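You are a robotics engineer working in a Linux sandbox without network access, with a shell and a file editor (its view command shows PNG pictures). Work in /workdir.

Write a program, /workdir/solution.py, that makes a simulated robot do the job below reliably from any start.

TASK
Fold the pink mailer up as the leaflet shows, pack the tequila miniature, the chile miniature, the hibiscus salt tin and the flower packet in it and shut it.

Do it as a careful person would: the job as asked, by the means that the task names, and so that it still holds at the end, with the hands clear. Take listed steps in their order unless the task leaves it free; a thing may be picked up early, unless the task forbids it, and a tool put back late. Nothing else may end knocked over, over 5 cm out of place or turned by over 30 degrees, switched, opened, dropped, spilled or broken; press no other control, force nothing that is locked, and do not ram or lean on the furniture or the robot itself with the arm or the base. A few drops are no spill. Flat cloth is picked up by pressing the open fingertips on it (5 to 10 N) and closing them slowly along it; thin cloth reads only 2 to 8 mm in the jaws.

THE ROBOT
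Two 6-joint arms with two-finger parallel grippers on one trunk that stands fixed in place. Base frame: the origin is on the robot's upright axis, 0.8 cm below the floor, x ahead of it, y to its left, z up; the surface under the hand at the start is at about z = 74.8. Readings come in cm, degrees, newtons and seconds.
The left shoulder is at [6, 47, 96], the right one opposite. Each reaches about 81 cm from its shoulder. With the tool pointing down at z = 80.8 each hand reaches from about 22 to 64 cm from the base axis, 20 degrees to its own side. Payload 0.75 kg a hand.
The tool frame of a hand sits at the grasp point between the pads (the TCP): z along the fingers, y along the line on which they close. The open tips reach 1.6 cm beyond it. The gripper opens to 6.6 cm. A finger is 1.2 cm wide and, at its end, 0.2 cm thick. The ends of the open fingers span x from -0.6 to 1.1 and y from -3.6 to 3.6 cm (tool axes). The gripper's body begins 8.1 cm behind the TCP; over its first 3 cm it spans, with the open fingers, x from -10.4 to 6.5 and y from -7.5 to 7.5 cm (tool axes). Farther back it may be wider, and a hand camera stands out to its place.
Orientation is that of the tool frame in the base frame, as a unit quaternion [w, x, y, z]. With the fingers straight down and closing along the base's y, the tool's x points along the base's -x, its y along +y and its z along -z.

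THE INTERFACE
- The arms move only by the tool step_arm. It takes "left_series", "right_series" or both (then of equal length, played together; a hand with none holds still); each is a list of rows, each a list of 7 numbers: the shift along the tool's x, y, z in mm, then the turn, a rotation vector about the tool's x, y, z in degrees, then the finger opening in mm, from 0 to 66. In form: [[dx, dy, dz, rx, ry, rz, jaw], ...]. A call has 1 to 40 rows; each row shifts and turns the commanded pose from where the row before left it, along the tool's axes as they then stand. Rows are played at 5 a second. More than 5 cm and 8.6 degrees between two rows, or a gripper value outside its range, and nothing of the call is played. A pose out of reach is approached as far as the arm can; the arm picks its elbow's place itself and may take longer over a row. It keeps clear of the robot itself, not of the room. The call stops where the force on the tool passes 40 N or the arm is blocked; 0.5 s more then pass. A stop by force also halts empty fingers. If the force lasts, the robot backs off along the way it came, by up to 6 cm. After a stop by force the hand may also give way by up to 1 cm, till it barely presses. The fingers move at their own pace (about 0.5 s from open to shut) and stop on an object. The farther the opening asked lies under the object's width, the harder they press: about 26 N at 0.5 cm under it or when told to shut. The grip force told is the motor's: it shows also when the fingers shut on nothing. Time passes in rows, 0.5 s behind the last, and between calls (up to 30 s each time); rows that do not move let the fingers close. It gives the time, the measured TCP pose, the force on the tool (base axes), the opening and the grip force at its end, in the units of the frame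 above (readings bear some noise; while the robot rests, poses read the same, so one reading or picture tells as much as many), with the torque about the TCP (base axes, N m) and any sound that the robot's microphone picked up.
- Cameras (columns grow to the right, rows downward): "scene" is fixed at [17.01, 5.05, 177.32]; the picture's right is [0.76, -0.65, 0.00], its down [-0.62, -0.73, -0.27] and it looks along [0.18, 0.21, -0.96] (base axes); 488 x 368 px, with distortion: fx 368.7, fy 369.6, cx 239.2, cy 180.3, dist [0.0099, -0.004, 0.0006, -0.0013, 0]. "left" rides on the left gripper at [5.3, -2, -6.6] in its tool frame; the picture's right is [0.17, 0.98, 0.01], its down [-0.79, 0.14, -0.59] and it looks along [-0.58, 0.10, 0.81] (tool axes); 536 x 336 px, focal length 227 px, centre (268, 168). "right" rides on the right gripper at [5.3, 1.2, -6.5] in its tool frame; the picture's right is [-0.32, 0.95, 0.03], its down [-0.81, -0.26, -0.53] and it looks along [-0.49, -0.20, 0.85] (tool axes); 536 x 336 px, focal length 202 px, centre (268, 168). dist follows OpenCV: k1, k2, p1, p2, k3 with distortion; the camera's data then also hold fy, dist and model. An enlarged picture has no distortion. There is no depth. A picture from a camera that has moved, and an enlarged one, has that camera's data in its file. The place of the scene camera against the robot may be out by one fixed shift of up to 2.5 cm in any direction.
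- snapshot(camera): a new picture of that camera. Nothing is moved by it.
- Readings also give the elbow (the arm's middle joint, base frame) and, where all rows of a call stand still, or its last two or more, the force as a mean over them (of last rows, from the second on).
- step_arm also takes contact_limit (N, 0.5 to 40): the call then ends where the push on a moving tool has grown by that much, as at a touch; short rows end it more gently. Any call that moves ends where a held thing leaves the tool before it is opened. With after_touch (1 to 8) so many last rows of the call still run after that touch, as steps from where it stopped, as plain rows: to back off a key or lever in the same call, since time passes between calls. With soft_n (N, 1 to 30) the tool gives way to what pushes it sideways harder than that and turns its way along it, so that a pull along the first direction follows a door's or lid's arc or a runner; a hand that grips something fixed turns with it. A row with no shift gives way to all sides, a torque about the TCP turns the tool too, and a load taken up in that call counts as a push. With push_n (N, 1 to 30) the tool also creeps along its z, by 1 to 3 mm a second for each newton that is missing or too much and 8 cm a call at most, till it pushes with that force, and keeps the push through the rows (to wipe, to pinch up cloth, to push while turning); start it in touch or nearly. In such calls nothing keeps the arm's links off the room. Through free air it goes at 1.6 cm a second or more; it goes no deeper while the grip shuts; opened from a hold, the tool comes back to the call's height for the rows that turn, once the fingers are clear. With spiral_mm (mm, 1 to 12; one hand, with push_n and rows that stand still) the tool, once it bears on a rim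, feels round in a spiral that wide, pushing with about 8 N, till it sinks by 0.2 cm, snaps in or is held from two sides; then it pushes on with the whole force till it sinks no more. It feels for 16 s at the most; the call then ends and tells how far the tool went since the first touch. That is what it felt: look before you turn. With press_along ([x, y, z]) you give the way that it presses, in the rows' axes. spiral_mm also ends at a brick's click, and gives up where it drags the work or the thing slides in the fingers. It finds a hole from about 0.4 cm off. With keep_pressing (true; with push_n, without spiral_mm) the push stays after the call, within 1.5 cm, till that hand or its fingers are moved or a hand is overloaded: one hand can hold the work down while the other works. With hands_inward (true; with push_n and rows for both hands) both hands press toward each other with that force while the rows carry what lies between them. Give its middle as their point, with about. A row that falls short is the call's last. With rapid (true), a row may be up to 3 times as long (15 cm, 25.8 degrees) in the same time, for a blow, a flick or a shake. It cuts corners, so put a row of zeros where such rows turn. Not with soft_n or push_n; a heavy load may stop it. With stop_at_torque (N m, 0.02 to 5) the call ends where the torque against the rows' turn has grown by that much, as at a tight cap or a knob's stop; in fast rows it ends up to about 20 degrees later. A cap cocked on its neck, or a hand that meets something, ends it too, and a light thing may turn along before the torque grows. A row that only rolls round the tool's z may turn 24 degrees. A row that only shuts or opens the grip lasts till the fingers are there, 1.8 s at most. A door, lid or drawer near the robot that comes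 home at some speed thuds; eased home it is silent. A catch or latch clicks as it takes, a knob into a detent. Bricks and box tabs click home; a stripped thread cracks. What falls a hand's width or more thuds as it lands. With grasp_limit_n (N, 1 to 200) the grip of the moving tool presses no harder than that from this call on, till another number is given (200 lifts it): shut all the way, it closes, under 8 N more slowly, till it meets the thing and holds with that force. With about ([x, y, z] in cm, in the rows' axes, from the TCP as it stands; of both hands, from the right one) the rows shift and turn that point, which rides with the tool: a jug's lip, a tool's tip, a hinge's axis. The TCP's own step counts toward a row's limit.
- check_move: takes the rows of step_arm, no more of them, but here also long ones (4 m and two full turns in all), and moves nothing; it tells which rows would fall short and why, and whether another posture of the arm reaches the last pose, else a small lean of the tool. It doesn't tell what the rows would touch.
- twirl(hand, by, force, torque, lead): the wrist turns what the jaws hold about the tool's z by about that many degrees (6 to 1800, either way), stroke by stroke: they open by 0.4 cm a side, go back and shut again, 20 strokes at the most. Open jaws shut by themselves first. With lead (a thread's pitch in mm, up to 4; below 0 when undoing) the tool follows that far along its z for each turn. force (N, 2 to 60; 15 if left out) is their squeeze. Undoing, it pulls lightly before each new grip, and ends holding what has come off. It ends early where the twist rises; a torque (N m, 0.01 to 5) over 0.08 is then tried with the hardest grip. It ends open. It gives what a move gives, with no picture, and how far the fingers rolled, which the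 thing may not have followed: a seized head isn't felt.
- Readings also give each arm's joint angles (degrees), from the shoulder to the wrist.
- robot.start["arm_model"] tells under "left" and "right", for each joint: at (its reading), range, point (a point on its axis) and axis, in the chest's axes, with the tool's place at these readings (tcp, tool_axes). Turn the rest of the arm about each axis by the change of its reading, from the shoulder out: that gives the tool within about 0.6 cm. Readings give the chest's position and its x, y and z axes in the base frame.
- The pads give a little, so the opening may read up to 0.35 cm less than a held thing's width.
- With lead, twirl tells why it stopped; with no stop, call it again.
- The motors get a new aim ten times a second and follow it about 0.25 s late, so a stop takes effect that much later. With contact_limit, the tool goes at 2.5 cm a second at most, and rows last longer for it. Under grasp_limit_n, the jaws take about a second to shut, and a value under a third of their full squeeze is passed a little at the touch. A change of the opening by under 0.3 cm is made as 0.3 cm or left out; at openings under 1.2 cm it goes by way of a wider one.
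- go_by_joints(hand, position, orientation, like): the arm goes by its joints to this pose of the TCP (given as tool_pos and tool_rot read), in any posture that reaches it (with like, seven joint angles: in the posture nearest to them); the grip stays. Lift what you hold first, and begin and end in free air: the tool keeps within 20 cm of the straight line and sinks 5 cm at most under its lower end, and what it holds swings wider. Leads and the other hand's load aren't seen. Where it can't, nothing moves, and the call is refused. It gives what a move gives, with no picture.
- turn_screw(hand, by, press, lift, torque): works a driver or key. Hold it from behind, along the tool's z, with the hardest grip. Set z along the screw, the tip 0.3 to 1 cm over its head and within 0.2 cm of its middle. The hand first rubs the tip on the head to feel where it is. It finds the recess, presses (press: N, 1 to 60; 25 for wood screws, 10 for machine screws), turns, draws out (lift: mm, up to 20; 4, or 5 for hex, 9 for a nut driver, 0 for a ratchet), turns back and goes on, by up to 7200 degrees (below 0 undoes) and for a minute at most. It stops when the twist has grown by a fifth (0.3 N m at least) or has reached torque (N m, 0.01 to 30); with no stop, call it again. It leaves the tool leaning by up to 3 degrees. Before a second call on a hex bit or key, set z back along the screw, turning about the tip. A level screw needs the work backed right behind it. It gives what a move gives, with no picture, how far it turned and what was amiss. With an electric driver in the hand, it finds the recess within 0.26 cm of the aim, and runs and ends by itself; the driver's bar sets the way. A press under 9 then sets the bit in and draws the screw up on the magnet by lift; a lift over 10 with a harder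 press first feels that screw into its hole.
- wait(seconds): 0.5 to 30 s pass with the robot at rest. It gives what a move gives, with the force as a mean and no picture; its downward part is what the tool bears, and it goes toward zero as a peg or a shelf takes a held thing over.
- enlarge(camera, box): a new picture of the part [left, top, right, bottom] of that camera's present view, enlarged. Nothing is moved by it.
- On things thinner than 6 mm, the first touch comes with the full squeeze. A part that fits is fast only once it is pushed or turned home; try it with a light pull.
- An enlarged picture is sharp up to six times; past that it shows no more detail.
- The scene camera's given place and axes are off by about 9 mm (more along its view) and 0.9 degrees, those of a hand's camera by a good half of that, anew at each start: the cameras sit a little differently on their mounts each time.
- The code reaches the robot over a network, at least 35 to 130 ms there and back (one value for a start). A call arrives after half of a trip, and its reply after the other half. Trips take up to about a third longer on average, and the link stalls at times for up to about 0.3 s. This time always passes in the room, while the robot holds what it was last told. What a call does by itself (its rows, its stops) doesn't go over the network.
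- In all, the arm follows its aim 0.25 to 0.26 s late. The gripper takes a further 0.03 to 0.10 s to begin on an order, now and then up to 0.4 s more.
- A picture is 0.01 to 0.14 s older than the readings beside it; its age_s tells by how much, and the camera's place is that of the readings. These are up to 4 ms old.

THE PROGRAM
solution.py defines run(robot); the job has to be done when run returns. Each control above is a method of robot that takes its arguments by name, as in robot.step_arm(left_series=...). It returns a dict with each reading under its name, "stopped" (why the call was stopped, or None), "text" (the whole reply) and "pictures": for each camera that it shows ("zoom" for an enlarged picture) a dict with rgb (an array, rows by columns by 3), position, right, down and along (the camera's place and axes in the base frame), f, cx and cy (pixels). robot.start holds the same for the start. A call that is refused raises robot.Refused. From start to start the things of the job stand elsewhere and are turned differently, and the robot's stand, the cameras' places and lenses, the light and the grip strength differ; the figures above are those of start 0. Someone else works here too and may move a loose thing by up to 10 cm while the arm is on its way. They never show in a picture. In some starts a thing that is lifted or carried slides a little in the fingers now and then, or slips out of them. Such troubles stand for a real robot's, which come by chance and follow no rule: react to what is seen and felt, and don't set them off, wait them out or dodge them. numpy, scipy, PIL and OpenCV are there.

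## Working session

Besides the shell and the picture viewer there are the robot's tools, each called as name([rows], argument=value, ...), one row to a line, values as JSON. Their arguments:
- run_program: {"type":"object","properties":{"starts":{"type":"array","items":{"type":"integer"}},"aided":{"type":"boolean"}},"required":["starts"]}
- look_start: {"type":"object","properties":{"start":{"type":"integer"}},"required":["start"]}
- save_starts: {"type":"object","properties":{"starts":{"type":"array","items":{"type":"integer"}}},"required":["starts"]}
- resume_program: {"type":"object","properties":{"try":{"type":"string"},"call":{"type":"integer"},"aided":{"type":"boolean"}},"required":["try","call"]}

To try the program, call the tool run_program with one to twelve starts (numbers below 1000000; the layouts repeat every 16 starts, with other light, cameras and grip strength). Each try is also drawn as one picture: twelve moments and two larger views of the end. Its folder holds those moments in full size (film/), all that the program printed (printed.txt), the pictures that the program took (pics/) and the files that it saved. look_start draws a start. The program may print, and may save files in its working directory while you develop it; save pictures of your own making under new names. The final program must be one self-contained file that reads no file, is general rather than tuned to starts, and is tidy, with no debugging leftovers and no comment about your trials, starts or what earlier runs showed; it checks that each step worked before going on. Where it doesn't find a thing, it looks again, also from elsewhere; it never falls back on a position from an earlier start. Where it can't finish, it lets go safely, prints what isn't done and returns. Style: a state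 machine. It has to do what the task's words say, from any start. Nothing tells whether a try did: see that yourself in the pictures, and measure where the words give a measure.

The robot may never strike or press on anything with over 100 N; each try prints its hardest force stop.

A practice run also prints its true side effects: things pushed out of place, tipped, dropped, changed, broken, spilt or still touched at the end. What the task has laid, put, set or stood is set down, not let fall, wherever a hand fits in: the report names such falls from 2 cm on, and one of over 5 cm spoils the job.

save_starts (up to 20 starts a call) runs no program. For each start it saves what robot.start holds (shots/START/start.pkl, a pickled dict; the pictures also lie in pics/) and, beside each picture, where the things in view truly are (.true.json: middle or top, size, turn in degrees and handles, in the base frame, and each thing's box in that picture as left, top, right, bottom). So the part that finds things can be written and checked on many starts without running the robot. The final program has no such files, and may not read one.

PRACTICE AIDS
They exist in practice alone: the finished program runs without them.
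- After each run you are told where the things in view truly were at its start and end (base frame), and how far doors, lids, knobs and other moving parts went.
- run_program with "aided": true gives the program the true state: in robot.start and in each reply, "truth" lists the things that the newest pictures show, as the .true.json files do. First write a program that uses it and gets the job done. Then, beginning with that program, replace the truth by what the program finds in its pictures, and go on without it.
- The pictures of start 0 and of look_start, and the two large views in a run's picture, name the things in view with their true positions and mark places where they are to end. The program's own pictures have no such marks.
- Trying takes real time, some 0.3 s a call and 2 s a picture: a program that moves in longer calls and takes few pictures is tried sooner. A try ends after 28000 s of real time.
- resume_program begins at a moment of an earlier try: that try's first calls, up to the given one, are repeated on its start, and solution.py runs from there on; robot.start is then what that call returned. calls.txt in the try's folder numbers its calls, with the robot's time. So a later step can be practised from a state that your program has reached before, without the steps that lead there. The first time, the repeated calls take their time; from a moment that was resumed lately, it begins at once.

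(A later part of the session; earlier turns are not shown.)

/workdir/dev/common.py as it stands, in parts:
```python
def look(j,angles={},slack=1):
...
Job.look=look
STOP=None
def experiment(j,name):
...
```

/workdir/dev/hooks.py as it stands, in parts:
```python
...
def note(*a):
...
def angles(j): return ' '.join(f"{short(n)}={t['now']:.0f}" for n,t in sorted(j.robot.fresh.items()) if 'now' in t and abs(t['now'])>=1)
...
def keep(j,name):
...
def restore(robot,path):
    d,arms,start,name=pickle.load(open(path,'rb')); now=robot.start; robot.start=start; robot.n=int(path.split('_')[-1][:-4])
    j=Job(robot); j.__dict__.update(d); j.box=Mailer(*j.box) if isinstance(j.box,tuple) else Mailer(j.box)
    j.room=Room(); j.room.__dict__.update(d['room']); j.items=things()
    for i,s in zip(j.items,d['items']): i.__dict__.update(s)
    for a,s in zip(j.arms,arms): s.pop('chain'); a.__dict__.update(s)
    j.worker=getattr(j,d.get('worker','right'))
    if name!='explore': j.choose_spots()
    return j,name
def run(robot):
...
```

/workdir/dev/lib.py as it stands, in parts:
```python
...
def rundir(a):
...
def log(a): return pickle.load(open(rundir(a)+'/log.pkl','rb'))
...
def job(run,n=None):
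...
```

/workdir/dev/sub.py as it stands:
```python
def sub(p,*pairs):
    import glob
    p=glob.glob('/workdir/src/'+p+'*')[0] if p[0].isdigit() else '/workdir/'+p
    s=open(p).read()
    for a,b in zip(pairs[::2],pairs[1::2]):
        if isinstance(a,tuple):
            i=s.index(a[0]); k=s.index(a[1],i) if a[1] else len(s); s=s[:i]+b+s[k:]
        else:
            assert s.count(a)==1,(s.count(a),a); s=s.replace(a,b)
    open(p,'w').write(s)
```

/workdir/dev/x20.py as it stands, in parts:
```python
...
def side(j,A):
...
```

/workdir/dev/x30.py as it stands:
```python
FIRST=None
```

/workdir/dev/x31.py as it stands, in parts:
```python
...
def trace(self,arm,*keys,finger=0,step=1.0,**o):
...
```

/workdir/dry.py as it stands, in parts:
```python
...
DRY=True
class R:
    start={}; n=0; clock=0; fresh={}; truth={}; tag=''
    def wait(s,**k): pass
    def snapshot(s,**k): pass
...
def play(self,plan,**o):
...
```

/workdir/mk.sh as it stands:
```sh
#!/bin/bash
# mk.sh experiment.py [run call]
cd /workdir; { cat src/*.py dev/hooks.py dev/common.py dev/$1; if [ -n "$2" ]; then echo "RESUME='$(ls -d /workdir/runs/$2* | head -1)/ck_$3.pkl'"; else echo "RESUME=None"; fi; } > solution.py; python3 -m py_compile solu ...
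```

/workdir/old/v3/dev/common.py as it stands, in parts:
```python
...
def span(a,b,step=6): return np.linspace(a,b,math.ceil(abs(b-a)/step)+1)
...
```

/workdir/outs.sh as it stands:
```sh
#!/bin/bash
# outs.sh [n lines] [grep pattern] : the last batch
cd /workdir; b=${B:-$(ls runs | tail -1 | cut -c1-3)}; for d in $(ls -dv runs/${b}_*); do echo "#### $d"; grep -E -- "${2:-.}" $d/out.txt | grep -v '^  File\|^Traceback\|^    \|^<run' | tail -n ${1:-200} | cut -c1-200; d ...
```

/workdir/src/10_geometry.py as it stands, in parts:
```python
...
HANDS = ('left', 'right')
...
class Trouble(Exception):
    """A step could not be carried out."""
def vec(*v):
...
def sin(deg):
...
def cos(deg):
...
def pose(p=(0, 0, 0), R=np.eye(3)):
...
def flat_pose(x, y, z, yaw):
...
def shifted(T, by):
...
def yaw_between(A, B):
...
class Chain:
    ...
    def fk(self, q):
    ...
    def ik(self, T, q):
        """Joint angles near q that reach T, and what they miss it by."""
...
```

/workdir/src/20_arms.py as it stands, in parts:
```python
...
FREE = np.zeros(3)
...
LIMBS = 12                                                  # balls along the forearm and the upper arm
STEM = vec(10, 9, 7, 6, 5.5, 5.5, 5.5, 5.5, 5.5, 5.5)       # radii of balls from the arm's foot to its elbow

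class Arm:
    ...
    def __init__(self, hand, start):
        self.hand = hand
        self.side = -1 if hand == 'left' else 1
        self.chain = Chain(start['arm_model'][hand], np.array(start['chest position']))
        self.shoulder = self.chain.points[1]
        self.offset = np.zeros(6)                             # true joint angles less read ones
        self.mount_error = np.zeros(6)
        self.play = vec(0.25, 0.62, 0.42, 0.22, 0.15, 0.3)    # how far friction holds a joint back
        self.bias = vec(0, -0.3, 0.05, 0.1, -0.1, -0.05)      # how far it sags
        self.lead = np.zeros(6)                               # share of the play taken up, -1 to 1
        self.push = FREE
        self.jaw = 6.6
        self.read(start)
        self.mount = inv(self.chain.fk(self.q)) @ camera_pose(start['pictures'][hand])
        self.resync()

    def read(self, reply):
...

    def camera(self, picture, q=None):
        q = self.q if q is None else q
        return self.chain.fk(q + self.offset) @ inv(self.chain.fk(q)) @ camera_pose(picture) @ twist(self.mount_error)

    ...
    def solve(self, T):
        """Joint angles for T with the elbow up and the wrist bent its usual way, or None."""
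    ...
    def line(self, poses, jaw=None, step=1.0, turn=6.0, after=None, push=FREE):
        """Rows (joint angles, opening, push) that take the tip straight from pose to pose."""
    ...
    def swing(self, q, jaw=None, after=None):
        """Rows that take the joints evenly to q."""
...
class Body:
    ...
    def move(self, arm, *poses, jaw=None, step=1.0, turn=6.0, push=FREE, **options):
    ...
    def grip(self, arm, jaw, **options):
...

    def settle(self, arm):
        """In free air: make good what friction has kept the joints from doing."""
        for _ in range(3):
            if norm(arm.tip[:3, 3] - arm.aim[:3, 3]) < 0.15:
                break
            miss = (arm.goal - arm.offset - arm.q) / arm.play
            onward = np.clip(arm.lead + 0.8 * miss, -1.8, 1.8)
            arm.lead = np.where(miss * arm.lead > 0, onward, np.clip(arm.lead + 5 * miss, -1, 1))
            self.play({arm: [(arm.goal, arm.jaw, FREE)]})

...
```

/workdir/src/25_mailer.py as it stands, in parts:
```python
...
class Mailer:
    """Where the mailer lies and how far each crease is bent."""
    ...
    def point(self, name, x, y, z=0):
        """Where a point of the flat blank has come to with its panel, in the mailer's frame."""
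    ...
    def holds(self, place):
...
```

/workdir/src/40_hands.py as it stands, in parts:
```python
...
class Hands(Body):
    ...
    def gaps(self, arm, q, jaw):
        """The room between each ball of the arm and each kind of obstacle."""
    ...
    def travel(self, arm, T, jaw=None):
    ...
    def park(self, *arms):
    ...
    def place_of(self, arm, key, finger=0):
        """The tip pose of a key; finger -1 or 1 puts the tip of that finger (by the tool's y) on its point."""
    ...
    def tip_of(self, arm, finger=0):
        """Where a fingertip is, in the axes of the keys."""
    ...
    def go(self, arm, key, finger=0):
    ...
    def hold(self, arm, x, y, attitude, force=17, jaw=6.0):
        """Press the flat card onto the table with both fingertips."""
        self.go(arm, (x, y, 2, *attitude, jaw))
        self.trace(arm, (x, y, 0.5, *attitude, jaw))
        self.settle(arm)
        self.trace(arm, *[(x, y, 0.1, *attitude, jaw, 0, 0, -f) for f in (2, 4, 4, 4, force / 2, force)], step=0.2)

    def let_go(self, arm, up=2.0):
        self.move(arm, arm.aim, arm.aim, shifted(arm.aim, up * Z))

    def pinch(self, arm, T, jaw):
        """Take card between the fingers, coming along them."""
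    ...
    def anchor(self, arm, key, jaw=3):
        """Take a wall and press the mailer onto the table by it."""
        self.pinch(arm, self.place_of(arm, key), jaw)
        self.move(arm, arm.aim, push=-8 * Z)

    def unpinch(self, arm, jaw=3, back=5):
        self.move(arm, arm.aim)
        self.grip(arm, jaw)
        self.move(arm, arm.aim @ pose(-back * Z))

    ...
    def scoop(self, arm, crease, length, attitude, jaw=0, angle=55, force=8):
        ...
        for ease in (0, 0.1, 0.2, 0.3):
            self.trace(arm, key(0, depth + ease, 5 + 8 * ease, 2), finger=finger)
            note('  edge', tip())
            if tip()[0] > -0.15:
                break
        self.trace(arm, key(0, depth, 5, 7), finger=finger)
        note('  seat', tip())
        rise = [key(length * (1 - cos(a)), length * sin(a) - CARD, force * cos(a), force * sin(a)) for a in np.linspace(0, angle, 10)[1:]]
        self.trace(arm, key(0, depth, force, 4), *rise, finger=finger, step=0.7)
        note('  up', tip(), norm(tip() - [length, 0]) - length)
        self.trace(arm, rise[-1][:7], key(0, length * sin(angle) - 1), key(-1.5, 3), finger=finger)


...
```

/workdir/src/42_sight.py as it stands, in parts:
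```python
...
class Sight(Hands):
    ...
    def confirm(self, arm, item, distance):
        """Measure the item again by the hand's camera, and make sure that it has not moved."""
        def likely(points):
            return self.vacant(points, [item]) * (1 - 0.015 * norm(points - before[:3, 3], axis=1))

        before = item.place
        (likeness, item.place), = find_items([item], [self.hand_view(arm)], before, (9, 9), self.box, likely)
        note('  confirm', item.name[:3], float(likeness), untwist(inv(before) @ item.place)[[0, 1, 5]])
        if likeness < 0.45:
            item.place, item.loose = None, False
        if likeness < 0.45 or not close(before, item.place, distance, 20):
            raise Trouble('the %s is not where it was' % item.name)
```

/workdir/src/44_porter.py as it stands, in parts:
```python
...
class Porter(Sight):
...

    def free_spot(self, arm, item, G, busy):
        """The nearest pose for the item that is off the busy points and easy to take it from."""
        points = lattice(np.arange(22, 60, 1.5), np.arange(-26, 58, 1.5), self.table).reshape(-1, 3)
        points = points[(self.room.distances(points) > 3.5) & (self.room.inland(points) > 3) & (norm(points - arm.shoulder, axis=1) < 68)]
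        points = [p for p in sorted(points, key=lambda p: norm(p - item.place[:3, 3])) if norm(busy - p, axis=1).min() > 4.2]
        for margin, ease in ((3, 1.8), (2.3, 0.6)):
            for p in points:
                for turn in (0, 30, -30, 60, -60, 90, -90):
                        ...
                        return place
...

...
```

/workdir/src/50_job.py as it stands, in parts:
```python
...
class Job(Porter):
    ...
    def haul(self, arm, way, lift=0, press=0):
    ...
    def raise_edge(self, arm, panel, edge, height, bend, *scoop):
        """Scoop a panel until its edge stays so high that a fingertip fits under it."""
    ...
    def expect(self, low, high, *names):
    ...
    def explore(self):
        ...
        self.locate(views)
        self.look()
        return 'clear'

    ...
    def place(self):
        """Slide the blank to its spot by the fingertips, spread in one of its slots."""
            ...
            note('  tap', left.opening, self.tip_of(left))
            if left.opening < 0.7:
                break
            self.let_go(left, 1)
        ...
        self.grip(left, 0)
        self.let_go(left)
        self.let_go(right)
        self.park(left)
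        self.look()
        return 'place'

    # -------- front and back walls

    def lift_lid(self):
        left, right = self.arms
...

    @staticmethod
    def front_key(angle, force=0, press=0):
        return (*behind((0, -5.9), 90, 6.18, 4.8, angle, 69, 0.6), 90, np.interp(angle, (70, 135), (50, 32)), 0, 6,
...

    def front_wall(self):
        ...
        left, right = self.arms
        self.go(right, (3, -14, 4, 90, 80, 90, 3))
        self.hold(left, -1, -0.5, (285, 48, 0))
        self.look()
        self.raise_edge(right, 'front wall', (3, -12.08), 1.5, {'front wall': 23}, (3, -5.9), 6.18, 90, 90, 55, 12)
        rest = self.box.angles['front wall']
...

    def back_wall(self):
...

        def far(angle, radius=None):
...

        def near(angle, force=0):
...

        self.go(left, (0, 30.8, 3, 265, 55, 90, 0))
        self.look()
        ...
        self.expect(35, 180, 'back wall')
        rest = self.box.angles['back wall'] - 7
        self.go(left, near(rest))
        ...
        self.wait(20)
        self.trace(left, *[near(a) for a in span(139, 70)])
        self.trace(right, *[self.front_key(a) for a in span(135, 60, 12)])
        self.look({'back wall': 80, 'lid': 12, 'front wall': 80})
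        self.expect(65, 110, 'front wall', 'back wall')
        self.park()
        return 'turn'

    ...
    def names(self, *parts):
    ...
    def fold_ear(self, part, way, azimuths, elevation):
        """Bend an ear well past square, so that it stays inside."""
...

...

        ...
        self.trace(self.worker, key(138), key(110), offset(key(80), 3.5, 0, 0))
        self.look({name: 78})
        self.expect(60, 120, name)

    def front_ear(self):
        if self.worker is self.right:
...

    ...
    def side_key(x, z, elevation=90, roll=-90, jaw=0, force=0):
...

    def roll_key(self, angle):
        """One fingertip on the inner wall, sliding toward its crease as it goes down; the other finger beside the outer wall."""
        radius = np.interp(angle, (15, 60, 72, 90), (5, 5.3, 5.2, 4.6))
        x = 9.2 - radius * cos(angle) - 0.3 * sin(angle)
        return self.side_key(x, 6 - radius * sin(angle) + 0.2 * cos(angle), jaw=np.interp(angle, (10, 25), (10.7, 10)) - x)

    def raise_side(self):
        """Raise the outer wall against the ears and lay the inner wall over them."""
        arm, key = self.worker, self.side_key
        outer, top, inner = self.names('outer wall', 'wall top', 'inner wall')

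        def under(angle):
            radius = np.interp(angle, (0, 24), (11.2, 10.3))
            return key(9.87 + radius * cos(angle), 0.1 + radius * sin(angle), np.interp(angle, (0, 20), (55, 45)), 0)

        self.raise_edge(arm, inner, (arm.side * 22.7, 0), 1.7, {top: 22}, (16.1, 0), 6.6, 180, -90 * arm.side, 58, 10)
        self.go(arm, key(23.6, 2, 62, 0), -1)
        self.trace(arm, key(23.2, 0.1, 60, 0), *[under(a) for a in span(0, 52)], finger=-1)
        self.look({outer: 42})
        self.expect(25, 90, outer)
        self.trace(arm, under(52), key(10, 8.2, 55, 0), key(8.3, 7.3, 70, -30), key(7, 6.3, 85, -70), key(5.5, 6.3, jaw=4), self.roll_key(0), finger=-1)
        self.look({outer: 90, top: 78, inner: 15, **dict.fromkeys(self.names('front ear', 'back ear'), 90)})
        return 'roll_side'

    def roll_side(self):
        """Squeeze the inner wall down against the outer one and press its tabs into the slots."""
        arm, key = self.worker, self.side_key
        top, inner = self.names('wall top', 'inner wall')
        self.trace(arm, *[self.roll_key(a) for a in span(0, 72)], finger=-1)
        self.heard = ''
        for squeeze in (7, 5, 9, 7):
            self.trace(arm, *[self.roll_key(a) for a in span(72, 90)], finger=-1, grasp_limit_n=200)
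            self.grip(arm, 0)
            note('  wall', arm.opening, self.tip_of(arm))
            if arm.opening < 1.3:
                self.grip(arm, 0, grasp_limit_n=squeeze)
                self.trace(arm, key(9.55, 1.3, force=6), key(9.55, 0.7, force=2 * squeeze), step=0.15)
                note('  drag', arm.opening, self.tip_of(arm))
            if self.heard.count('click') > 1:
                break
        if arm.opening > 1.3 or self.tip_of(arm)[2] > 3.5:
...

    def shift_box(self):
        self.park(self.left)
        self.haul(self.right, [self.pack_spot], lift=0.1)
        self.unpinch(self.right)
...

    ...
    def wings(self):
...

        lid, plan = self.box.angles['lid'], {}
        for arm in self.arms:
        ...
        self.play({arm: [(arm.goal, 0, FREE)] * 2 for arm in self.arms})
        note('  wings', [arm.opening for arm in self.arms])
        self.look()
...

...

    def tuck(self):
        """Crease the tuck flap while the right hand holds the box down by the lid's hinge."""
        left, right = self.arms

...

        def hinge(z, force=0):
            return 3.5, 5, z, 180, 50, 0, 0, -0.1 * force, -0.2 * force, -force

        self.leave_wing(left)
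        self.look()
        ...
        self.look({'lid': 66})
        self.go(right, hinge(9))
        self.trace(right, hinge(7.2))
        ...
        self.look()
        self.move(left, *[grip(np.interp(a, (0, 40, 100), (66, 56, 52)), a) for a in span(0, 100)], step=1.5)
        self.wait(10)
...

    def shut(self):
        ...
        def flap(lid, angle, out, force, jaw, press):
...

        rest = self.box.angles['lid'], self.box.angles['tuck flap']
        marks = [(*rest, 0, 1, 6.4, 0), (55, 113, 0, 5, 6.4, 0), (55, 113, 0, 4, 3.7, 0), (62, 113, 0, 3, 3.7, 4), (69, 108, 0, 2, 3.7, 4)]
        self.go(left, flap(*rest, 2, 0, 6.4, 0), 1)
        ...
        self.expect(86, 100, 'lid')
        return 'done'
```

```bash
cd /workdir && head -42 runs/073*/out.txt | cut -c1-130; ./sheet.py 73 3:13 5 310
```

```text
[161] front_wall:  | [ 0.1  0.1 -0.2]
  land [-0.5  -0.27]
  edge [-0.04 -0.26]
  seat [-0.04 -0.27]
    0 [  2.87 -12.09  -0.29] [-12.08  -0.3 ] [ -4. -22.   7.] 0.8 [36.0, 8.2, 75.1] 3.2
    1 [  2.87 -12.08  -0.29] [-12.06   0.03] [  2. -10.  -2.] 0.8 [36.0, 8.2, 75.1] 3.24
    2 [  2.87 -12.08  -0.24] [-12.05   0.36] [  3. -10.  -6.] 1.3 [36.0, 8.2, 75.1] 3.18
    3 [  2.86 -12.1   -0.04] [-11.99   0.68] [  4. -10.  -7.] 3.0 [36.0, 8.2, 75.1] 3.18
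    4 [  2.88 -12.08   0.15] [-11.94   1.01] [  3. -10.  -7.] 5.0 [36.0, 8.2, 75.1] 3.18
    5 [  2.88 -12.07   0.32] [-11.85   1.33] [ 3. -8. -8.] 6.6 [36.0, 8.2, 75.1] 3.18
    6 [  2.89 -12.05   0.54] [-11.77   1.64] [ 3. -8. -7.] 8.4 [36.0, 8.2, 75.1] 3.16
    7 [  2.87 -11.97   0.98] [-11.65   1.95] [  1. -12.  -6.] 12.7 [36.0, 8.2, 75.1] 3.18
    8 [  2.89 -11.97   1.07] [-11.53   2.26] [  1. -11.  -6.] 13.6 [36.0, 8.3, 75.1] 3.16
    9 [  2.86 -11.91   1.27] [-11.38   2.55] [  1. -13.  -6.] 15.6 [36.0, 8.3, 75.1] 3.18
    10 [  2.86 -11.86   1.42] [-11.22   2.84] [  2. -13.  -7.] 17.0 [36.0, 8.3, 75.1] 3.18
  up [1.79 3.83] -0.36
[194] raise_edge: FW=19 | [-0.  0. -0.]
[199] front_wall: FW=134 | [ 0. -0.  0.]
=== back_wall at call 200, 300s, cpu 1
/workdir/runs/073_start1 20
```

View /workdir/v/a.png

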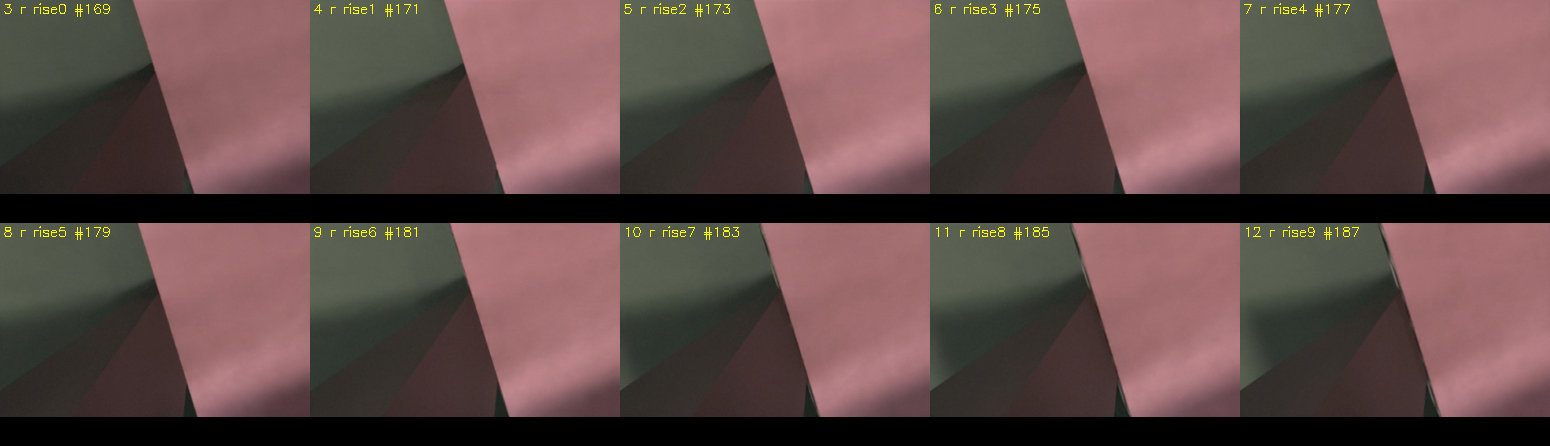

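```bash
cd /workdir && python3 dev/tips.py 072_start3 right 307 313; B=072 ./outs.sh 20 'wall 0|wall 1|drag|heard|clicks' | grep -v "^#.*[015]$"; grep ">> 73" runs/072_start5/out.txt; grep -h "TROUBLE\|down " runs/072_start[0-37]/out.txt | cut -c1-120
```

```text
307 [ 8.77 -1.11  1.29] goal [ 8.86 -1.5   1.12] cmd [ 8.79 -1.11  1.82] F [-11.   6.  -2.]
308 [ 9.64 -1.17  1.35] goal [ 9.65 -1.5   1.4 ] cmd [ 9.59 -1.11  2.1 ] F [-3.  1.  0.]
309 [ 9.69 -1.17  1.35] goal [ 9.65 -1.5   1.4 ] cmd [ 9.59 -1.11  2.1 ] F [-12.   7.  -4.]
310 [ 9.71 -1.17  1.35] goal [ 9.65 -1.5   1.4 ] cmd [ 9.59 -1.11  2.1 ] F [-13.   9.  -1.]
311 [ 9.55 -1.06  1.35] goal [ 9.49 -1.38  1.4 ] cmd [ 9.43 -0.99  2.1 ] F [-11.   8.  -0.]
312 [ 9.55 -1.01  0.79] goal [ 9.39 -1.37  0.7 ] cmd [10.08 -1.8  -1.11] F [ 6. -3. 12.]
313 [ 9.84 -1.19  0.14] goal [ 9.49 -1.38  1.4 ] cmd [ 9.43 -0.99  2.1 ] F [ 6. -4.  2.]
#### runs/072_start2
  wall 0.84 [ 9.75 -0.9   1.72]
  drag 0.84 [ 9.74 -0.88  1.68]
  wall 0.84 [ 9.98 -1.51  0.94]
  drag 0.84 [ 9.98 -1.49  0.91]
  wall 0.81 [ 9.94 -1.39  1.17]
  drag 0.9 [ 9.96 -1.42  0.47]
  wall 0.84 [ 9.97 -1.5   1.02]
   >> 387 heard: click, click
  drag 0.93 [ 9.97 -1.48  0.38]
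  clicks 2
#### runs/072_start3
  wall 0.84 [ 9.71 -1.17  1.35]
  drag 0.93 [ 9.71 -1.14  0.79]
#### runs/072_start7
  wall 0.82 [ 9.68 -1.17  1.71]
   >> 300 heard: click, click
  drag 0.92 [ 9.69 -1.13  0.53]
  clicks 2
  wall 0.82 [ 9.71 -1.15  1.79]
   >> 370 heard: click, click
  drag 0.94 [ 9.74 -1.2   1.09]
  clicks 2
08:09
   >> 73 left hand out of reach, approached as far as the arm can: row 26 (row 26: the arm would meet the robot's body; short by 0.6 cm and 1.0 degrees)
  down 4.05 [-0.03 -0.42 -0.1  -0.75  0.07 -0.26]
  down 4.21 [-0.33  0.44  0.06  0.77  0.92  0.42]
  down 4.72 [-0.04  0.24 -0.06  0.45  0.13 -0.1 ]
TROUBLE place stopped in row 4 (right hand): the force on the tool passed its limit at 40 N (the readings are from after
  down 4.34 [ 0.11 -0.09  0.1  -0.3  -0.2  -0.04]
  down 4.24 [-0.28  0.02 -0.02 -0.38  0.52  0.09]
TROUBLE front_wall the front wall does not come up
  down 3.75 [-0.21  0.24  0.11  0.45  0.36  0.48]
  down 3.81 [-0.24 -0.13  0.12 -0.43  0.45  0.12]
  down 4.59 [-0.17 -0.14  0.09 -0.27  0.59 -0.18]
TROUBLE roll_side stopped in row 8 (left hand): the force on the tool passed its limit at 56 N (the readings are from af
  down 4.12 [ 0.04  0.07 -0.    0.27  0.1  -0.42]
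  down 4.15 [-0.05  0.2   0.16  0.34  0.2  -0.41]
TROUBLE roll_side stopped in row 2 (right hand): the force on the tool passed its limit at 40 N (the readings are from a
  down 3.89 [-0.05 -0.24 -0.06 -0.47 -0.05 -0.2 ]
  down 3.89 [ 0.34  0.25  0.25  0.42 -0.76  0.  ]
  down 3.89 [ 0.03  0.22  0.16  0.45 -0.34 -0.05]
  down 4.0 [ 0.03  0.09  0.2   0.28 -0.2  -0.09]
  down 4.74 [-0.49  0.25 -0.05  0.02  0.25  0.04]
TROUBLE pack the flower packet is not where it was
TROUBLE pack the flower packet is not where it was
TROUBLE pack the flower packet is not where it was
TROUBLE pack the flower packet is not where it was
  down 4.35 [ 0.28 -0.33  0.05 -0.08  0.07 -0.14]
```

```bash
cd /workdir && grep -H "back_wall:\|back_ear:\|front_ear:\|fold_ear:" runs/066*/out.txt runs/067*/out.txt runs/072*/out.txt | sed 's/runs.//; s/.out.txt:\[[0-9]*\]//; s/|.*//' | awk '{k=$1; $1="";$2=""; a[k]=a[k] ";" $0} END{for(k in a) print k, a[k]}' | sort; python3 - <<'E'
exec(open('dev/lib.py').read())
for r in ('072_start2','072_start3','072_start7','067_start14'):
    print(r,[(e['tag'][:7],round(e['true'][1]['front wall'])) for e in log(r) if e['cam']=='right' and 'known' in e and 'front wall' in e['known'] and e['true'][1]['front wall']>50][:19])
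E
```

```text
066_start1 ; ;  BW=40 LID=12;  FW=82 BW=83 LID=-3 TF=-1
066_start14 ; ;  BW=39 LID=14 LFE=-6 RFE=-6;  FW=84 BW=81 LID=-3 TF=-1 LFE=-1 RFE=-1
066_start3 ; ;  BW=38 LID=14;  FW=83 BW=82 LID=-2 TF=-1 LFE=-1 RFE=-1
066_start5 ; ;  BW=40 LID=12;  FW=84 BW=82 LID=-6 TF=-1 LFE=-0 LBE=-6 RFE=-0 RBE=-6
067_start14 ;  FW=89;  RFE=92;  FW=84;  BW=90;  RBE=87
072_start2 ; ;  BW=40 LID=13;  FW=84 BW=82 LID=-4 TF=-1 LFE=-1 RFE=-1;  FW=90;  RFE=91;  FW=84;  BW=90 LID=-8;  RBE=86;  LFE=91;  LBE=86
072_start3 ; ;  BW=38 LID=14 LFE=-4 RFE=-4;  FW=82 BW=83 LID=-4 TF=-1 LFE=-1 RFE=-1;  FW=89;  RFE=92;  FW=83;  BW=91 LID=-2;  RBE=87
072_start7 ; ;  BW=39 LID=13 LFE=-5 RFE=-5;  FW=83 BW=81 LID=-4 TF=-1 LFE=-1 RFE=-1;  FW=90;  RFE=90;  FW=83;  BW=90;  RBE=88;  LFE=92;  LBE=81
072_start2 [('front_w', 137), ('back_wa', 138), ('back_wa', 139), ('back_wa', 84), ('turn #2', 84), ('turn #2', 83), ('haul #3', 83), ('haul #3', 83), ('turn #3', 83), ('front_e', 90), ('fold_ea', 90), ('back_ea', 84), ('change_', 88), ('raise_e', 90), ('raise_e', 90), ('raise_s', 90)]
072_start3 [('front_w', 135), ('back_wa', 136), ('back_wa', 137), ('back_wa', 82), ('turn #2', 82), ('turn #2', 82), ('haul #2', 82), ('haul #2', 80), ('turn #2', 80), ('front_e', 89), ('fold_ea', 89), ('back_ea', 83)]
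072_start7 [('front_w', 135), ('back_wa', 136), ('back_wa', 137), ('back_wa', 83), ('turn #2', 83), ('turn #2', 83), ('haul #2', 83), ('haul #2', 83), ('turn #2', 83), ('front_e', 90), ('fold_ea', 90), ('back_ea', 83), ('change_', 88), ('raise_e', 89), ('raise_s', 89), ('haul #3', 89), ('pack #4', 89), ('pack #4', 89), ('pack #4', 89)]
067_start14 [('front_e', 89), ('fold_ea', 89), ('back_ea', 84)]
```

```bash
cd /workdir && python3 - <<'E'
exec(open('dev/lib.py').read())
j=job('072_start5',120); M={m[0]['n']:m for m in pickle.load(open(rundir('072_start5')+'/mot.pkl','rb'))}
for n in (73,74,75):
  m=M[n][0]; a=j.left
  for k in ('q','goal','cmd'):
    q=m[k]+a.offset; g=j.gaps(a,q,4); print(n,k,q.round(),a.chain.fk(q)[:3,3],{k:(round(float(v.min()),1),int(v.argmin())) for k,v in g.items() if k in('own arm','room')})
print(a.offset)
E
cat src/32_room.py | head -40; grep -h "out of reach" runs/0[3-7]*/out.txt | cut -c1-230 | tail -8
```

```text
73 q [   3.    6.  152.    2.   21. -151.] [26.74 45.71 75.65] {'own arm': (1.3, 36), 'room': (2.7, 35)}
73 goal [   3.    7.  152.    0.   20. -153.] [26.54 46.06 75.33] {'own arm': (0.6, 36), 'room': (2.3, 35)}
73 cmd [   2.    7.  153.    1.   20. -154.] [25.92 46.15 75.14] {'own arm': (0.3, 36), 'room': (2.1, 35)}
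74 q [   3.    6.  152.    2.   20. -152.] [26.82 45.72 75.68] {'own arm': (1.2, 36), 'room': (2.6, 35)}
74 goal [   3.    6.  152.    2.   21. -151.] [26.74 45.71 75.65] {'own arm': (1.3, 36), 'room': (2.7, 35)}
74 cmd [   3.    6.  152.    2.   21. -152.] [26.81 45.64 75.76] {'own arm': (1.3, 36), 'room': (2.7, 35)}
75 q [   3.   -5.  152.    1.   32. -151.] [26.44 45.85 79.88] {'own arm': (1.9, 36), 'room': (5.2, 29)}
75 goal [   3.   -4.  151.    1.   32. -151.] [26.74 45.71 79.65] {'own arm': (2.3, 36), 'room': (5.3, 29)}
75 cmd [   3.   -5.  151.    1.   33. -151.] [27.17 45.63 80.04] {'own arm': (2.6, 36), 'room': (5.4, 29)}
[ 1.26  0.1   0.06 -2.02 -0.17 -0.89]


# ---------------------------------------------------------------- the room

class Room:
    """What stands about the table: blocks, each with a turn and a low and a high corner."""

    TRUNK = ((-20, -58, 77), (17.5, 58, 83.5))

    def __init__(self, turn=0, near=25, right=-21, left=58, leaflet=(0, (57, -99, 0), (199, 99, 105))):
        self.turn, self.near, self.right, self.left = turn, near, right, left
        blocks = [(0, *self.TRUNK), (turn, (-99, left, 0), (199, 199, 199)), (turn, (-99, -199, 0), (199, right, 85)), leaflet]
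        self.axes = np.array([rot(Z * block[0]) for block in blocks])
        self.low, self.high = (np.array([block[i] for block in blocks], float)[:, None] for i in (1, 2))

    def distances(self, points):
        local = points @ self.axes
        beyond = np.maximum(self.low - local, local - self.high)
        return (norm(np.maximum(beyond, 0), axis=2) + np.minimum(beyond.max(2), 0)).min(0)

    def inland(self, points):
        """How far behind the table's near edge the points lie."""
        return points @ rot(Z * self.turn)[:, 0] - self.near


def map_room(views, box):
    """The table's edges and the leaflet, from where the views show bare table."""
    grid = lattice(np.arange(6, 80, 0.5), np.arange(-36, 72, 0.5), box.place[2, 3] - CARD)
    bare = box.distances(grid.reshape(-1, 3)).min(0).reshape(grid.shape[:2]) < 1
    blank = bare.copy()
    for view in views:
        seen = sample(cv2.blur(view.tones, (3, 3)), view.pixels(grid))
        bare |= view.shows(grid) & (seen[..., 1] < 0.1) & (seen[..., 0] > -0.45)
    bare = cv2.morphologyEx(bare.astype(np.uint8), cv2.MORPH_OPEN, np.ones((4, 4)))
    labels = cv2.connectedComponents(bare, connectivity=4)[1]
    bare = labels == np.median(labels[blank])
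    top = grid[bare & ~blank & (grid[..., 0] < 58)]

    def edges(turn):
        x, y, _ = (top @ rot(Z * turn)).T
TROUBLE place a pose is out of reach
    raise Trouble(stop or 'a pose is out of reach')
<run_path>.Trouble: a pose is out of reach
    raise Trouble(stop or 'a pose is out of reach')
    raise Trouble(stop or 'a pose is out of reach')
    raise Trouble(stop or 'a pose is out of reach')
   >> 73 left hand out of reach, approached as far as the arm can: row 26 (row 26: the arm would meet the robot's body; short by 0.6 cm and 1.0 degrees)
TROUBLE clear a pose is out of reach
```

```bash
cd /workdir && mkdir -p old/v4 && cp src/* old/v4/ && python3 - <<'E'
exec(open('dev/sub.py').read())
sub('20',"STEM = vec(10, 9, 7, 6, 5.5, 5.5, 5.5, 5.5, 5.5, 5.5)   ","STEM = vec(11, 10.4, 8.4, 7, 6, 5.5, 5.5, 5.5, 5.5, 5.5)",
"        self.jaw = 6.6\n","        self.jaw = 6.6\n        self.duty = None                                      # the row by which it holds the mailer\n",
"    def settle(",'''    def relax(self, arm):
        """Stop pushing: tell the arm to stay where it is."""
        arm.goal, arm.lead, arm.duty = arm.q + arm.offset, np.zeros(6), None
        self.play({arm: [(arm.goal, arm.jaw, FREE)] * 2})

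    def settle(''',
"    def camera(self, picture, q=None):",'''    def stay(self):
        self.duty = self.goal, self.jaw, self.push

    def camera(self, picture, q=None):''')
sub('40',"force / 2, force)], step=0.2)\n","force / 2, force)], step=0.2)\n        arm.stay()\n",
"        self.move(arm, arm.aim, arm.aim, shifted(arm.aim, up * Z))","        self.relax(arm)\n        self.move(arm, shifted(arm.aim, up * Z))",
"        self.move(arm, arm.aim, push=-8 * Z)\n","        self.move(arm, arm.aim, push=-8 * Z)\n        arm.stay()\n",
"        self.move(arm, arm.aim)\n        self.grip(arm, jaw)","        self.relax(arm)\n        self.grip(arm, jaw, grasp_limit_n=200)",
"*rise, finger=finger, step=0.7)","*rise, finger=finger, step=length / 36)")
sub('42',"        note('  confirm'","""        if abs(yaw_between(before, item.place)) > 90:
            item.place = item.place @ flat_pose(0, 0, 0, 180)
        note('  confirm'""")
sub('50',"        if left.opening < 0.7:\n            holds","        self.relax(left)\n        if left.opening < 0.7:\n            holds",
"        self.let_go(left)\n        self.let_go(right)\n        self.park(left)","        self.let_go(left)\n        if right.duty:\n            self.let_go(right)\n        self.park(left)",
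("    def lift_lid(","    @staticmethod\n    def front_key"),'''    def raise_tuck_flap(self):
        self.raise_edge(self.left, 'tuck flap', (0, 29.2), 1.2, {'lid': 7}, (-1, 11.98), 17.22, 270, 90, 35, 11)

    def lift_lid(self):
        if not self.right.duty:
            self.hold(self.right, 2, -1, (85, 55, 0))
        self.look()
        self.raise_tuck_flap()
        self.let_go(self.right)
        return 'front_wall'

''',
"        self.go(right, (3, -14, 4, 90, 80, 90, 3))\n        self.hold(left, -1, -0.5, (285, 48, 0))\n","        self.go(right, (3, -14, 4, 90, 80, 90, 3))\n        if not left.duty:\n            self.hold(left, -1, -0.5, (285, 48, 0))\n",
"{'front wall': 23}","{'front wall': 20}",
"        self.let_go(left)\n        return 'back_wall'","""        self.let_go(left)
        self.trace(left, (-1, 4, 6, 285, 48, 0, 6))
        self.trace(right, self.front_key(136, 6, 9), self.front_key(148, 6, 9), step=0.3)
        right.stay()
        self.look({'front wall': 148})
        return 'back_wall'""",
("        self.go(left, (0, 30.8, 3","        rest = self.box.angles['back wall']"),'''        if self.box.angles['back wall'] < 28:
            self.raise_tuck_flap()
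            self.go(left, (0, 30.8, 3, 265, 55, 90, 0))
            self.look()
            self.trace(left, far(0, 24.2), far(0))
            self.trace(left, *[far(a) for a in span(0, 115, 4)], *[far(a) for a in span(115, 40, 8)], step=2)
            self.look({'back wall': 39, 'lid': 13})
            self.expect(28, 180, 'back wall')
''',
"span(135, 60, 12)])\n        self.look({'back wall': 80, 'lid': 12, 'front wall': 80})\n        self.expect(65, 110, 'front wall', 'back wall')\n        self.park()\n",
"span(148, 65, 12)])\n        right.duty = None\n        self.look({'front wall': 90})\n        self.park()\n",
"        self.trace(left, *[near(a) for a in span(139, 70)])\n","        self.trace(left, *[near(a) for a in span(139, 70)])\n        self.look({'back wall': 82, 'lid': -3})\n        self.expect(68, 110, 'back wall')\n",
("    def front_ear(","    @staticmethod\n    def side_key"),'''    def steady(self):
        """Have the idle hand hold the mailer: the left one by the back wall, the right one by the finished side."""
        left, right = self.arms
        if self.worker is right and not left.duty:
            self.pinch(left, self.place_of(left, (7.5, 7, 4.2, 180, 32, 0, 0)), 6)
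            self.trace(left, (7.5, 6.1, 4.2, 180, 32, 0, 0, 0, 0, -8))
            left.stay()
            self.look({'back wall': 90})
        if self.worker is left and not right.duty:
            self.anchor(right, self.side_key(9.5, 3))
            if left.duty:
                self.unpinch(left)
                self.trace(left, (19, 5.9, 10, 180, 32, 0, 3))
            self.look()

    def front_ear(self):
        left = self.left
        if self.worker is left:
            self.steady()
        elif not left.duty:
            self.anchor(left, (4, -5.9, 2.5, 180, 70, 180, 0))
            self.look({'front wall': 90})
        self.fold_ear('front ear', -1, (185, 172, 168), 50)
        if left.duty:
            self.unpinch(left)
            self.look({'front wall': 89})
        return 'back_ear'

    def back_ear(self):
        self.steady()
        self.fold_ear('back ear', 1, (205, 180, 158), 35)
        return 'raise_side'

''',
"self.look({name: 78})","self.look({name: 88})",
("    def roll_key(","    def shift_box"),'''    def roll_key(self, angle):
        """One fingertip on the inner wall, which points so far below level, and the other beside the outer wall."""
        radius, elevation = np.interp(angle, (15, 60, 72, 90), (5, 5.3, 5.2, 4.6)), np.interp(angle, (0, 35), (74, 90))
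        x = 9.2 - radius * cos(angle) - 0.3 * sin(angle)
        return self.side_key(x, 6 - radius * sin(angle) + 0.2 * cos(angle), elevation, jaw=np.interp(angle, (0, 30), (10.8, 10)) - x)

    def raise_side(self):
        """Raise the outer wall against the ears and lay the inner wall over them."""
        arm, key = self.worker, self.side_key
        outer, top, inner = self.names('outer wall', 'wall top', 'inner wall')

        def under(angle):
            radius = np.interp(angle, (0, 24), (11.2, 10.3))
            return key(9.87 + radius * cos(angle), 0.1 + radius * sin(angle), np.interp(angle, (0, 20), (55, 45)), 0)

        self.steady()
        if self.box.angles[outer] < 20:
            self.raise_edge(arm, inner, (arm.side * 22.7, 0), 1.3, {top: 8, inner: 8}, (16.1, 0), 6.6, 180, -90 * arm.side, 58, 10)
            self.go(arm, key(23.6, 2, 62, 0), -1)
            self.trace(arm, key(23.2, 0.1, 60, 0), *[under(a) for a in span(0, 52)], finger=-1)
            self.look({outer: 33, top: 25, inner: 25})
            self.expect(20, 90, outer)
            self.trace(arm, under(52), key(13, 8.2, 55), finger=-1)
        else:
            self.go(arm, key(17, 8.2, 55), -1)
        self.trace(arm, key(13, 8.2, 55), key(10, 8, 62, jaw=6.6), key(5.5, 7.2, 68, jaw=6.6), self.roll_key(0), finger=-1)
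        self.look({outer: 90, top: 62, inner: 28, **dict.fromkeys(self.names('front ear', 'back ear'), 90)})
        self.expect(75, 100, outer)
        return 'roll_side'

    def roll_side(self):
        """Squeeze the inner wall against the outer one and draw it down until both tabs click into their slots."""
        arm, key = self.worker, self.side_key
        top, inner = self.names('wall top', 'inner wall')
        self.trace(arm, *[self.roll_key(a) for a in span(0, 72)], finger=-1)
        self.heard = ''
        for squeeze in (7, 5, 9, 4, 7):
            self.trace(arm, *[self.roll_key(a) for a in span(72, 90)], finger=-1)
            self.grip(arm, 0)
            note('  wall', arm.opening, self.tip_of(arm))
            shut = arm.opening < 1.3 and self.tip_of(arm)[2] < 3.5
            if shut:
                self.grip(arm, 0, grasp_limit_n=squeeze)
                self.trace(arm, key(9.6, 1.3, force=6), key(9.6, 0.8, force=7 + squeeze), step=0.1)
                note('  drag', arm.opening, self.tip_of(arm))
            self.relax(arm)
            self.grip(arm, 2.6, grasp_limit_n=200)
            if self.heard.count('click') > 1:
                break
        if not shut:
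            raise Trouble('the %s does not go down' % inner)
        self.trace(arm, key(9.5, 2, jaw=3), key(9.5, 8, jaw=3))
        self.look({top: 80, inner: 99, 'front wall': 89, 'back wall': 90})
        self.trace(arm, key(9.3, 8), key(9.3, 6.6))
        self.settle(arm)
        self.trace(arm, key(9.3, 6.3, force=3), key(9.3, 6.1, force=8), key(9.3, 6.1, force=8), key(9.3, 6.1, force=15))
        self.let_go(arm, 3)
        self.look({top: 82, inner: 97})
        note('  clicks', self.heard.count('click'))
        if self.box.point(inner, arm.side * 22.7, 0)[0] * arm.side < 8.5:
            raise Trouble('the tabs of the %s are not home' % inner)
        self.worker = self.left
        return 'front_ear' if arm is self.right else 'shift_box'

''',
"        self.park(self.left)\n        self.haul(self.right","        self.steady()\n        self.park(self.left)\n        self.right.duty = None\n        self.haul(self.right",
("        lid, plan = self","        note('  wings'"),'''        lid, names = self.box.angles['lid'], [hand + ' lid wing' for hand in HANDS]
        rest = {arm: self.box.angles[name] for arm, name in zip(self.arms, names)}
        if lid > 35 and min(rest.values()) > 80:
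            return 'tuck'
        for arm in self.arms:
            self.travel(arm, grip(arm, lid, rest[arm]) @ pose(-5 * Z), 4)
        self.play({arm: arm.line([grip(arm, lid, rest[arm])]) for arm in self.arms})
        self.play({arm: [(arm.goal, 0, FREE)] * 2 for arm in self.arms})
''',
("        self.look()\n        way = [(lid","    def tuck("),'''        if min(arm.opening for arm in self.arms) < 0.08:
            raise Trouble('a hand has missed its wing')
        self.look()
        marks = {arm: [*np.linspace((lid, rest[arm]), (10, 94), 17), *np.linspace((14, 94), (46, 94), 9), (48, 90)] for arm in self.arms}
        self.play({arm: arm.line([grip(arm, *mark) for mark in marks[arm]], 0, 3, 8, push=-1.5 * Z) for arm in self.arms})
        self.look({'lid': 48, **dict.fromkeys(names, 90)})
        self.expect(80, 110, *names)
        return 'tuck'

    def leave_wing(self, arm):
        if arm.jaw == 0 and arm.opening > 0.08:
            self.unpinch(arm, 1.3, 3.5)
            self.move(arm, shifted(arm.aim, self.box.place[:3, :3] @ (8 * arm.side, 0, 3)))

    def hold_hinge(self):
        """The right hand holds the box down by the lid's hinge."""
        def key(z, force=0):
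            return 3.5, 5, z, 180, 50, 0, 0, -0.1 * force, -0.2 * force, -force

        if not self.right.duty:
            self.go(self.right, key(9))
            self.trace(self.right, key(7.2))
            self.settle(self.right)
            self.trace(self.right, key(6.6, 3), key(6.5, 7), key(6.5, 13))
            self.right.stay()
            self.look()

''',
'''        """Crease the tuck flap while the right hand holds the box down by the lid's hinge."""''','''        """Crease the tuck flap."""''',
'''        def hinge(z, force=0):
            return 3.5, 5, z, 180, 50, 0, 0, -0.1 * force, -0.2 * force, -force

''','',
("        self.go(right, hinge(9))","        self.move(left, *[grip(np.interp"),"        self.hold_hinge()\n",
"        rest = self.box.angles['lid'], self.box.angles['tuck flap']\n","        self.hold_hinge()\n        rest = self.box.angles['lid'], self.box.angles['tuck flap']\n",
"        return 'done'\n",'''        return 'done'

    # -------- running and recovering

    RETRY_FROM = {'roll_side': 'raise_side', 'tuck': 'wings', 'shut': 'wings'}

    def withdraw(self, arm):
        """Let go of whatever the hand has and take it out of the way."""
        self.relax(arm)
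        if arm is self.load:
            self.unload(arm)
        in_slot = arm.jaw > arm.opening + 0.4 and arm.opening < 0.7
        self.grip(arm, 0 if in_slot or arm.opening < 0.08 else min(6.6, arm.opening + 1.2), grasp_limit_n=200)
        for back in (5, 2.5):
            q, miss = arm.chain.ik(arm.aim @ pose(-back * Z), arm.goal)
            if miss < 0.3:
                self.play({arm: arm.swing(q)})
                break

    def recover(self, for_good):
        """Get the hands clear, but for one that steadies the mailer, and look at it afresh."""
        for arm in sorted(self.arms, key=lambda arm: not arm.duty):
            if arm.duty and not for_good:
                self.play({arm: [arm.duty] * 2})
            elif not arm.parked:
                self.withdraw(arm)
        if 'scene' in self.tone:
            self.look(slack=5)
            self.park(*[arm for arm in self.arms if not arm.duty])
            self.look(slack=5)

    def work(self):
        state, troubles = 'calibrate', []
        for _ in range(90):
            try:
                state = getattr(self, state)()
                keep(self, state)
            except (Trouble, self.robot.Refused) as trouble:
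                print('%s: %s' % (state, trouble))
                note('TROUBLE', state, trouble)
                troubles.append(state)
                if troubles.count(state) > (9 if state in ('clear', 'pack') else TRIES):
                    break
                state = self.RETRY_FROM.get(state, state)
                self.try_to_recover(False)
            if state in ('done', STOP):
                return
        self.try_to_recover(True)
        print('Not done: the step "%s" and those after it.' % state)

    def try_to_recover(self, for_good):
        for _ in range(3):
            try:
                return self.recover(for_good)
            except (Trouble, self.robot.Refused) as trouble:
                print('recovering: %s' % trouble)
                note('TROUBLE recovering', trouble)
''')
sub('44',"    def free_spot(",'''    def unload(self, arm):
        """Bring an item whose carrying was cut short down to the table, if it is still held."""
        self.load = None
        x, y, z = self.tip_of(arm)
        if arm.opening > 0.8 and not (self.box.holds(arm.aim) and z < 5 and self.box.angles['front wall'] > 45):
            clear = shifted(arm.aim, self.box.place[:3, 0] * arm.side * max(0, 17 - x) * (z > 5))
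            self.move(arm, clear, shifted(clear, (0.3 - z) * Z), step=0.6)

    def free_spot(''')
s=open('dev/common.py').read()
s=s[:s.index('STOP=None')]+'''STOP=None; TRIES=1
def experiment(j,name):
    j.work(globals().get('FIRST') or name)
'''
open('dev/common.py','w').write(s)
sub('50',"    def work(self):\n        state, troubles = 'calibrate', []\n","    def work(self, state='calibrate'):\n        troubles = []\n")
sub('dev/hooks.py',"    for a,s in zip(j.arms,arms): s.pop('chain'); a.__dict__.update(s)\n","    for a,s in zip(j.arms,arms):\n        s.pop('chain'); a.__dict__.update(s)\n        if 'duty' not in s and a.push[2]<-5: a.stay()\n")
sub('dry.py',"class R:\n","class R:\n    Refused=KeyError\n")
E
./mk.sh x30.py 072_start1 133; ./dry.py -q 2>&1 | grep -v "take_up\|set_down" | tail -50
```

```text
raise_side:1665 trace r n=23 [  45   25  112   77   31 -110] room:cam 0.0@0
raise_side:1671 trace r n=18 [  59   44   70   10   52 -127] mailer:fing -1.0@14
== roll_side
roll_side:1680 trace r n=13 [  61   56   54    0   71 -119] mailer:fing -0.4@12
roll_side:1683 trace r n=4 [  61   54   57    0   69 -119] mailer:fing -0.4@0
roll_side:1684 grip r n=2 [  61   54   57    0   69 -119] mailer:fing -0.1@0
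roll_side:1688 grip r n=2 [  61   54   57    0   69 -119] mailer:fing -0.1@0
roll_side:1689 trace r n=7 [  61   55   57    0   69 -119] mailer:fing -0.7@6
relax:352 relax r n=2 [  61   55   57    0   69 -119] mailer:fing -0.7@0
roll_side:1692 grip r n=2 [  61   55   57    0   69 -119] mailer:fing -0.7@0
roll_side:1683 trace r n=4 [  61   54   57    0   69 -119] mailer:fing -0.4@0
roll_side:1684 grip r n=2 [  61   54   57    0   69 -119] mailer:fing -0.1@0
roll_side:1688 grip r n=2 [  61   54   57    0   69 -119] mailer:fing -0.1@0
roll_side:1689 trace r n=7 [  61   55   57    0   69 -119] mailer:fing -0.7@6
relax:352 relax r n=2 [  61   55   57    0   69 -119] mailer:fing -0.7@0
roll_side:1692 grip r n=2 [  61   55   57    0   69 -119] mailer:fing -0.7@0
roll_side:1683 trace r n=4 [  61   54   57    0   69 -119] mailer:fing -0.4@0
roll_side:1684 grip r n=2 [  61   54   57    0   69 -119] mailer:fing -0.1@0
roll_side:1688 grip r n=2 [  61   54   57    0   69 -119] mailer:fing -0.1@0
roll_side:1689 trace r n=7 [  61   55   57    0   69 -119] mailer:fing -0.7@6
relax:352 relax r n=2 [  61   55   57    0   69 -119] mailer:fing -0.7@0
roll_side:1692 grip r n=2 [  61   55   57    0   69 -119] mailer:fing -0.7@0
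roll_side:1683 trace r n=4 [  61   54   57    0   69 -119] mailer:fing -0.4@0
roll_side:1684 grip r n=2 [  61   54   57    0   69 -119] mailer:fing -0.1@0
roll_side:1688 grip r n=2 [  61   54   57    0   69 -119] mailer:fing -0.1@0
roll_side:1689 trace r n=7 [  61   55   57    0   69 -119] mailer:fing -0.7@6
relax:352 relax r n=2 [  61   55   57    0   69 -119] mailer:fing -0.7@0
roll_side:1692 grip r n=2 [  61   55   57    0   69 -119] mailer:fing -0.7@0
roll_side:1683 trace r n=4 [  61   54   57    0   69 -119] mailer:fing -0.4@0
roll_side:1684 grip r n=2 [  61   54   57    0   69 -119] mailer:fing -0.1@0
roll_side:1688 grip r n=2 [  61   54   57    0   69 -119] mailer:fing -0.1@0
roll_side:1689 trace r n=7 [  61   55   57    0   69 -119] mailer:fing -0.7@6
relax:352 relax r n=2 [  61   55   57    0   69 -119] mailer:fing -0.7@0
roll_side:1692 grip r n=2 [  61   55   57    0   69 -119] mailer:fing -0.7@0
roll_side:1697 trace r n=8 [  61   49   53    0   78 -119] mailer:fing -0.1@0
== front_ear
relax:352 relax l n=2 [  16   35  116   86   55 -145] mailer:fing -0.2@0
unpinch:1019 grip l n=2 [  16   35  116   86   55 -145] mailer:brkt 0.2@0
fold_ear:1603 trace l n=17 [  34   20  136  104   27 -142] mailer:fing -0.1@16
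fold_ear:1605 trace l n=9 [  18   18  140   88   35 -144] mailer:fing -0.1@0
== back_ear
fold_ear:1603 trace l n=17 [  27   29  134  128   43 -164] mailer:fing 0.8@16
fold_ear:1605 trace l n=9 [   8   30  130   87   53 -156] mailer:fing 0.8@0
== raise_side
raise_side:1664 travel l n=17 [   5   16  138   52   36 -131] mailer:tip 0.6@15
raise_side: the left hand cannot reach [33.4 25.9 83.3]
raise_side:1670 travel l n=50 [ 13   8 135  55  43 149] mailer:tip 0.8@48
raise_side: the left hand cannot reach [33.5 22.7 81.4]
Not done: the step "raise_side" and those after it.
time 345.0000000000001 cpu 4.194245029
```

```bash
cd /workdir && python3 - <<'E'
exec(open('dev/lib.py').read())
j=job('072_start1',133)
for y in (8.5,12):
  j.box=Mailer(flat_pose(35,y,75,-90))
  for a in j.arms:
    print(y,a.hand,[a.solve(j.place_of(a,j.side_key(*k),-1))[3:].round() for k in ((16,8.2,45,0),(14,8,60,-35),(11.5,7.6,74,-80,6.6),(11.5,7.6,74,-90,6.6),(5.5,7,72,-90,6.6),(9.5,1,90))])
E
```

```text
8.5 left [array([  72.,   46., -134.]), array([  49.,   36., -137.]), array([  23.,   36., -154.]), array([  23.,   37., -165.]), array([  24.,   35., -159.]), array([  -0.,   42., -133.])]
8.5 right [array([  79.,   32., -115.]), array([  37.,   33., -105.]), array([  14.,   43., -127.]), array([  14.,   43., -138.]), array([  14.,   45., -133.]), array([  -0.,   63., -121.])]
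12 left [array([  68.,   49., -137.]), array([  49.,   39., -143.]), array([  24.,   36., -161.]), array([  24.,   37., -171.]), array([  26.,   35., -165.]), array([  -0.,   40., -137.])]
12 right [array([  76.,   31., -109.]), array([ 34.,  34., -98.]), array([  13.,   46., -123.]), array([  13.,   46., -133.]), array([  12.,   49., -129.]), array([  -0.,   70., -119.])]
```

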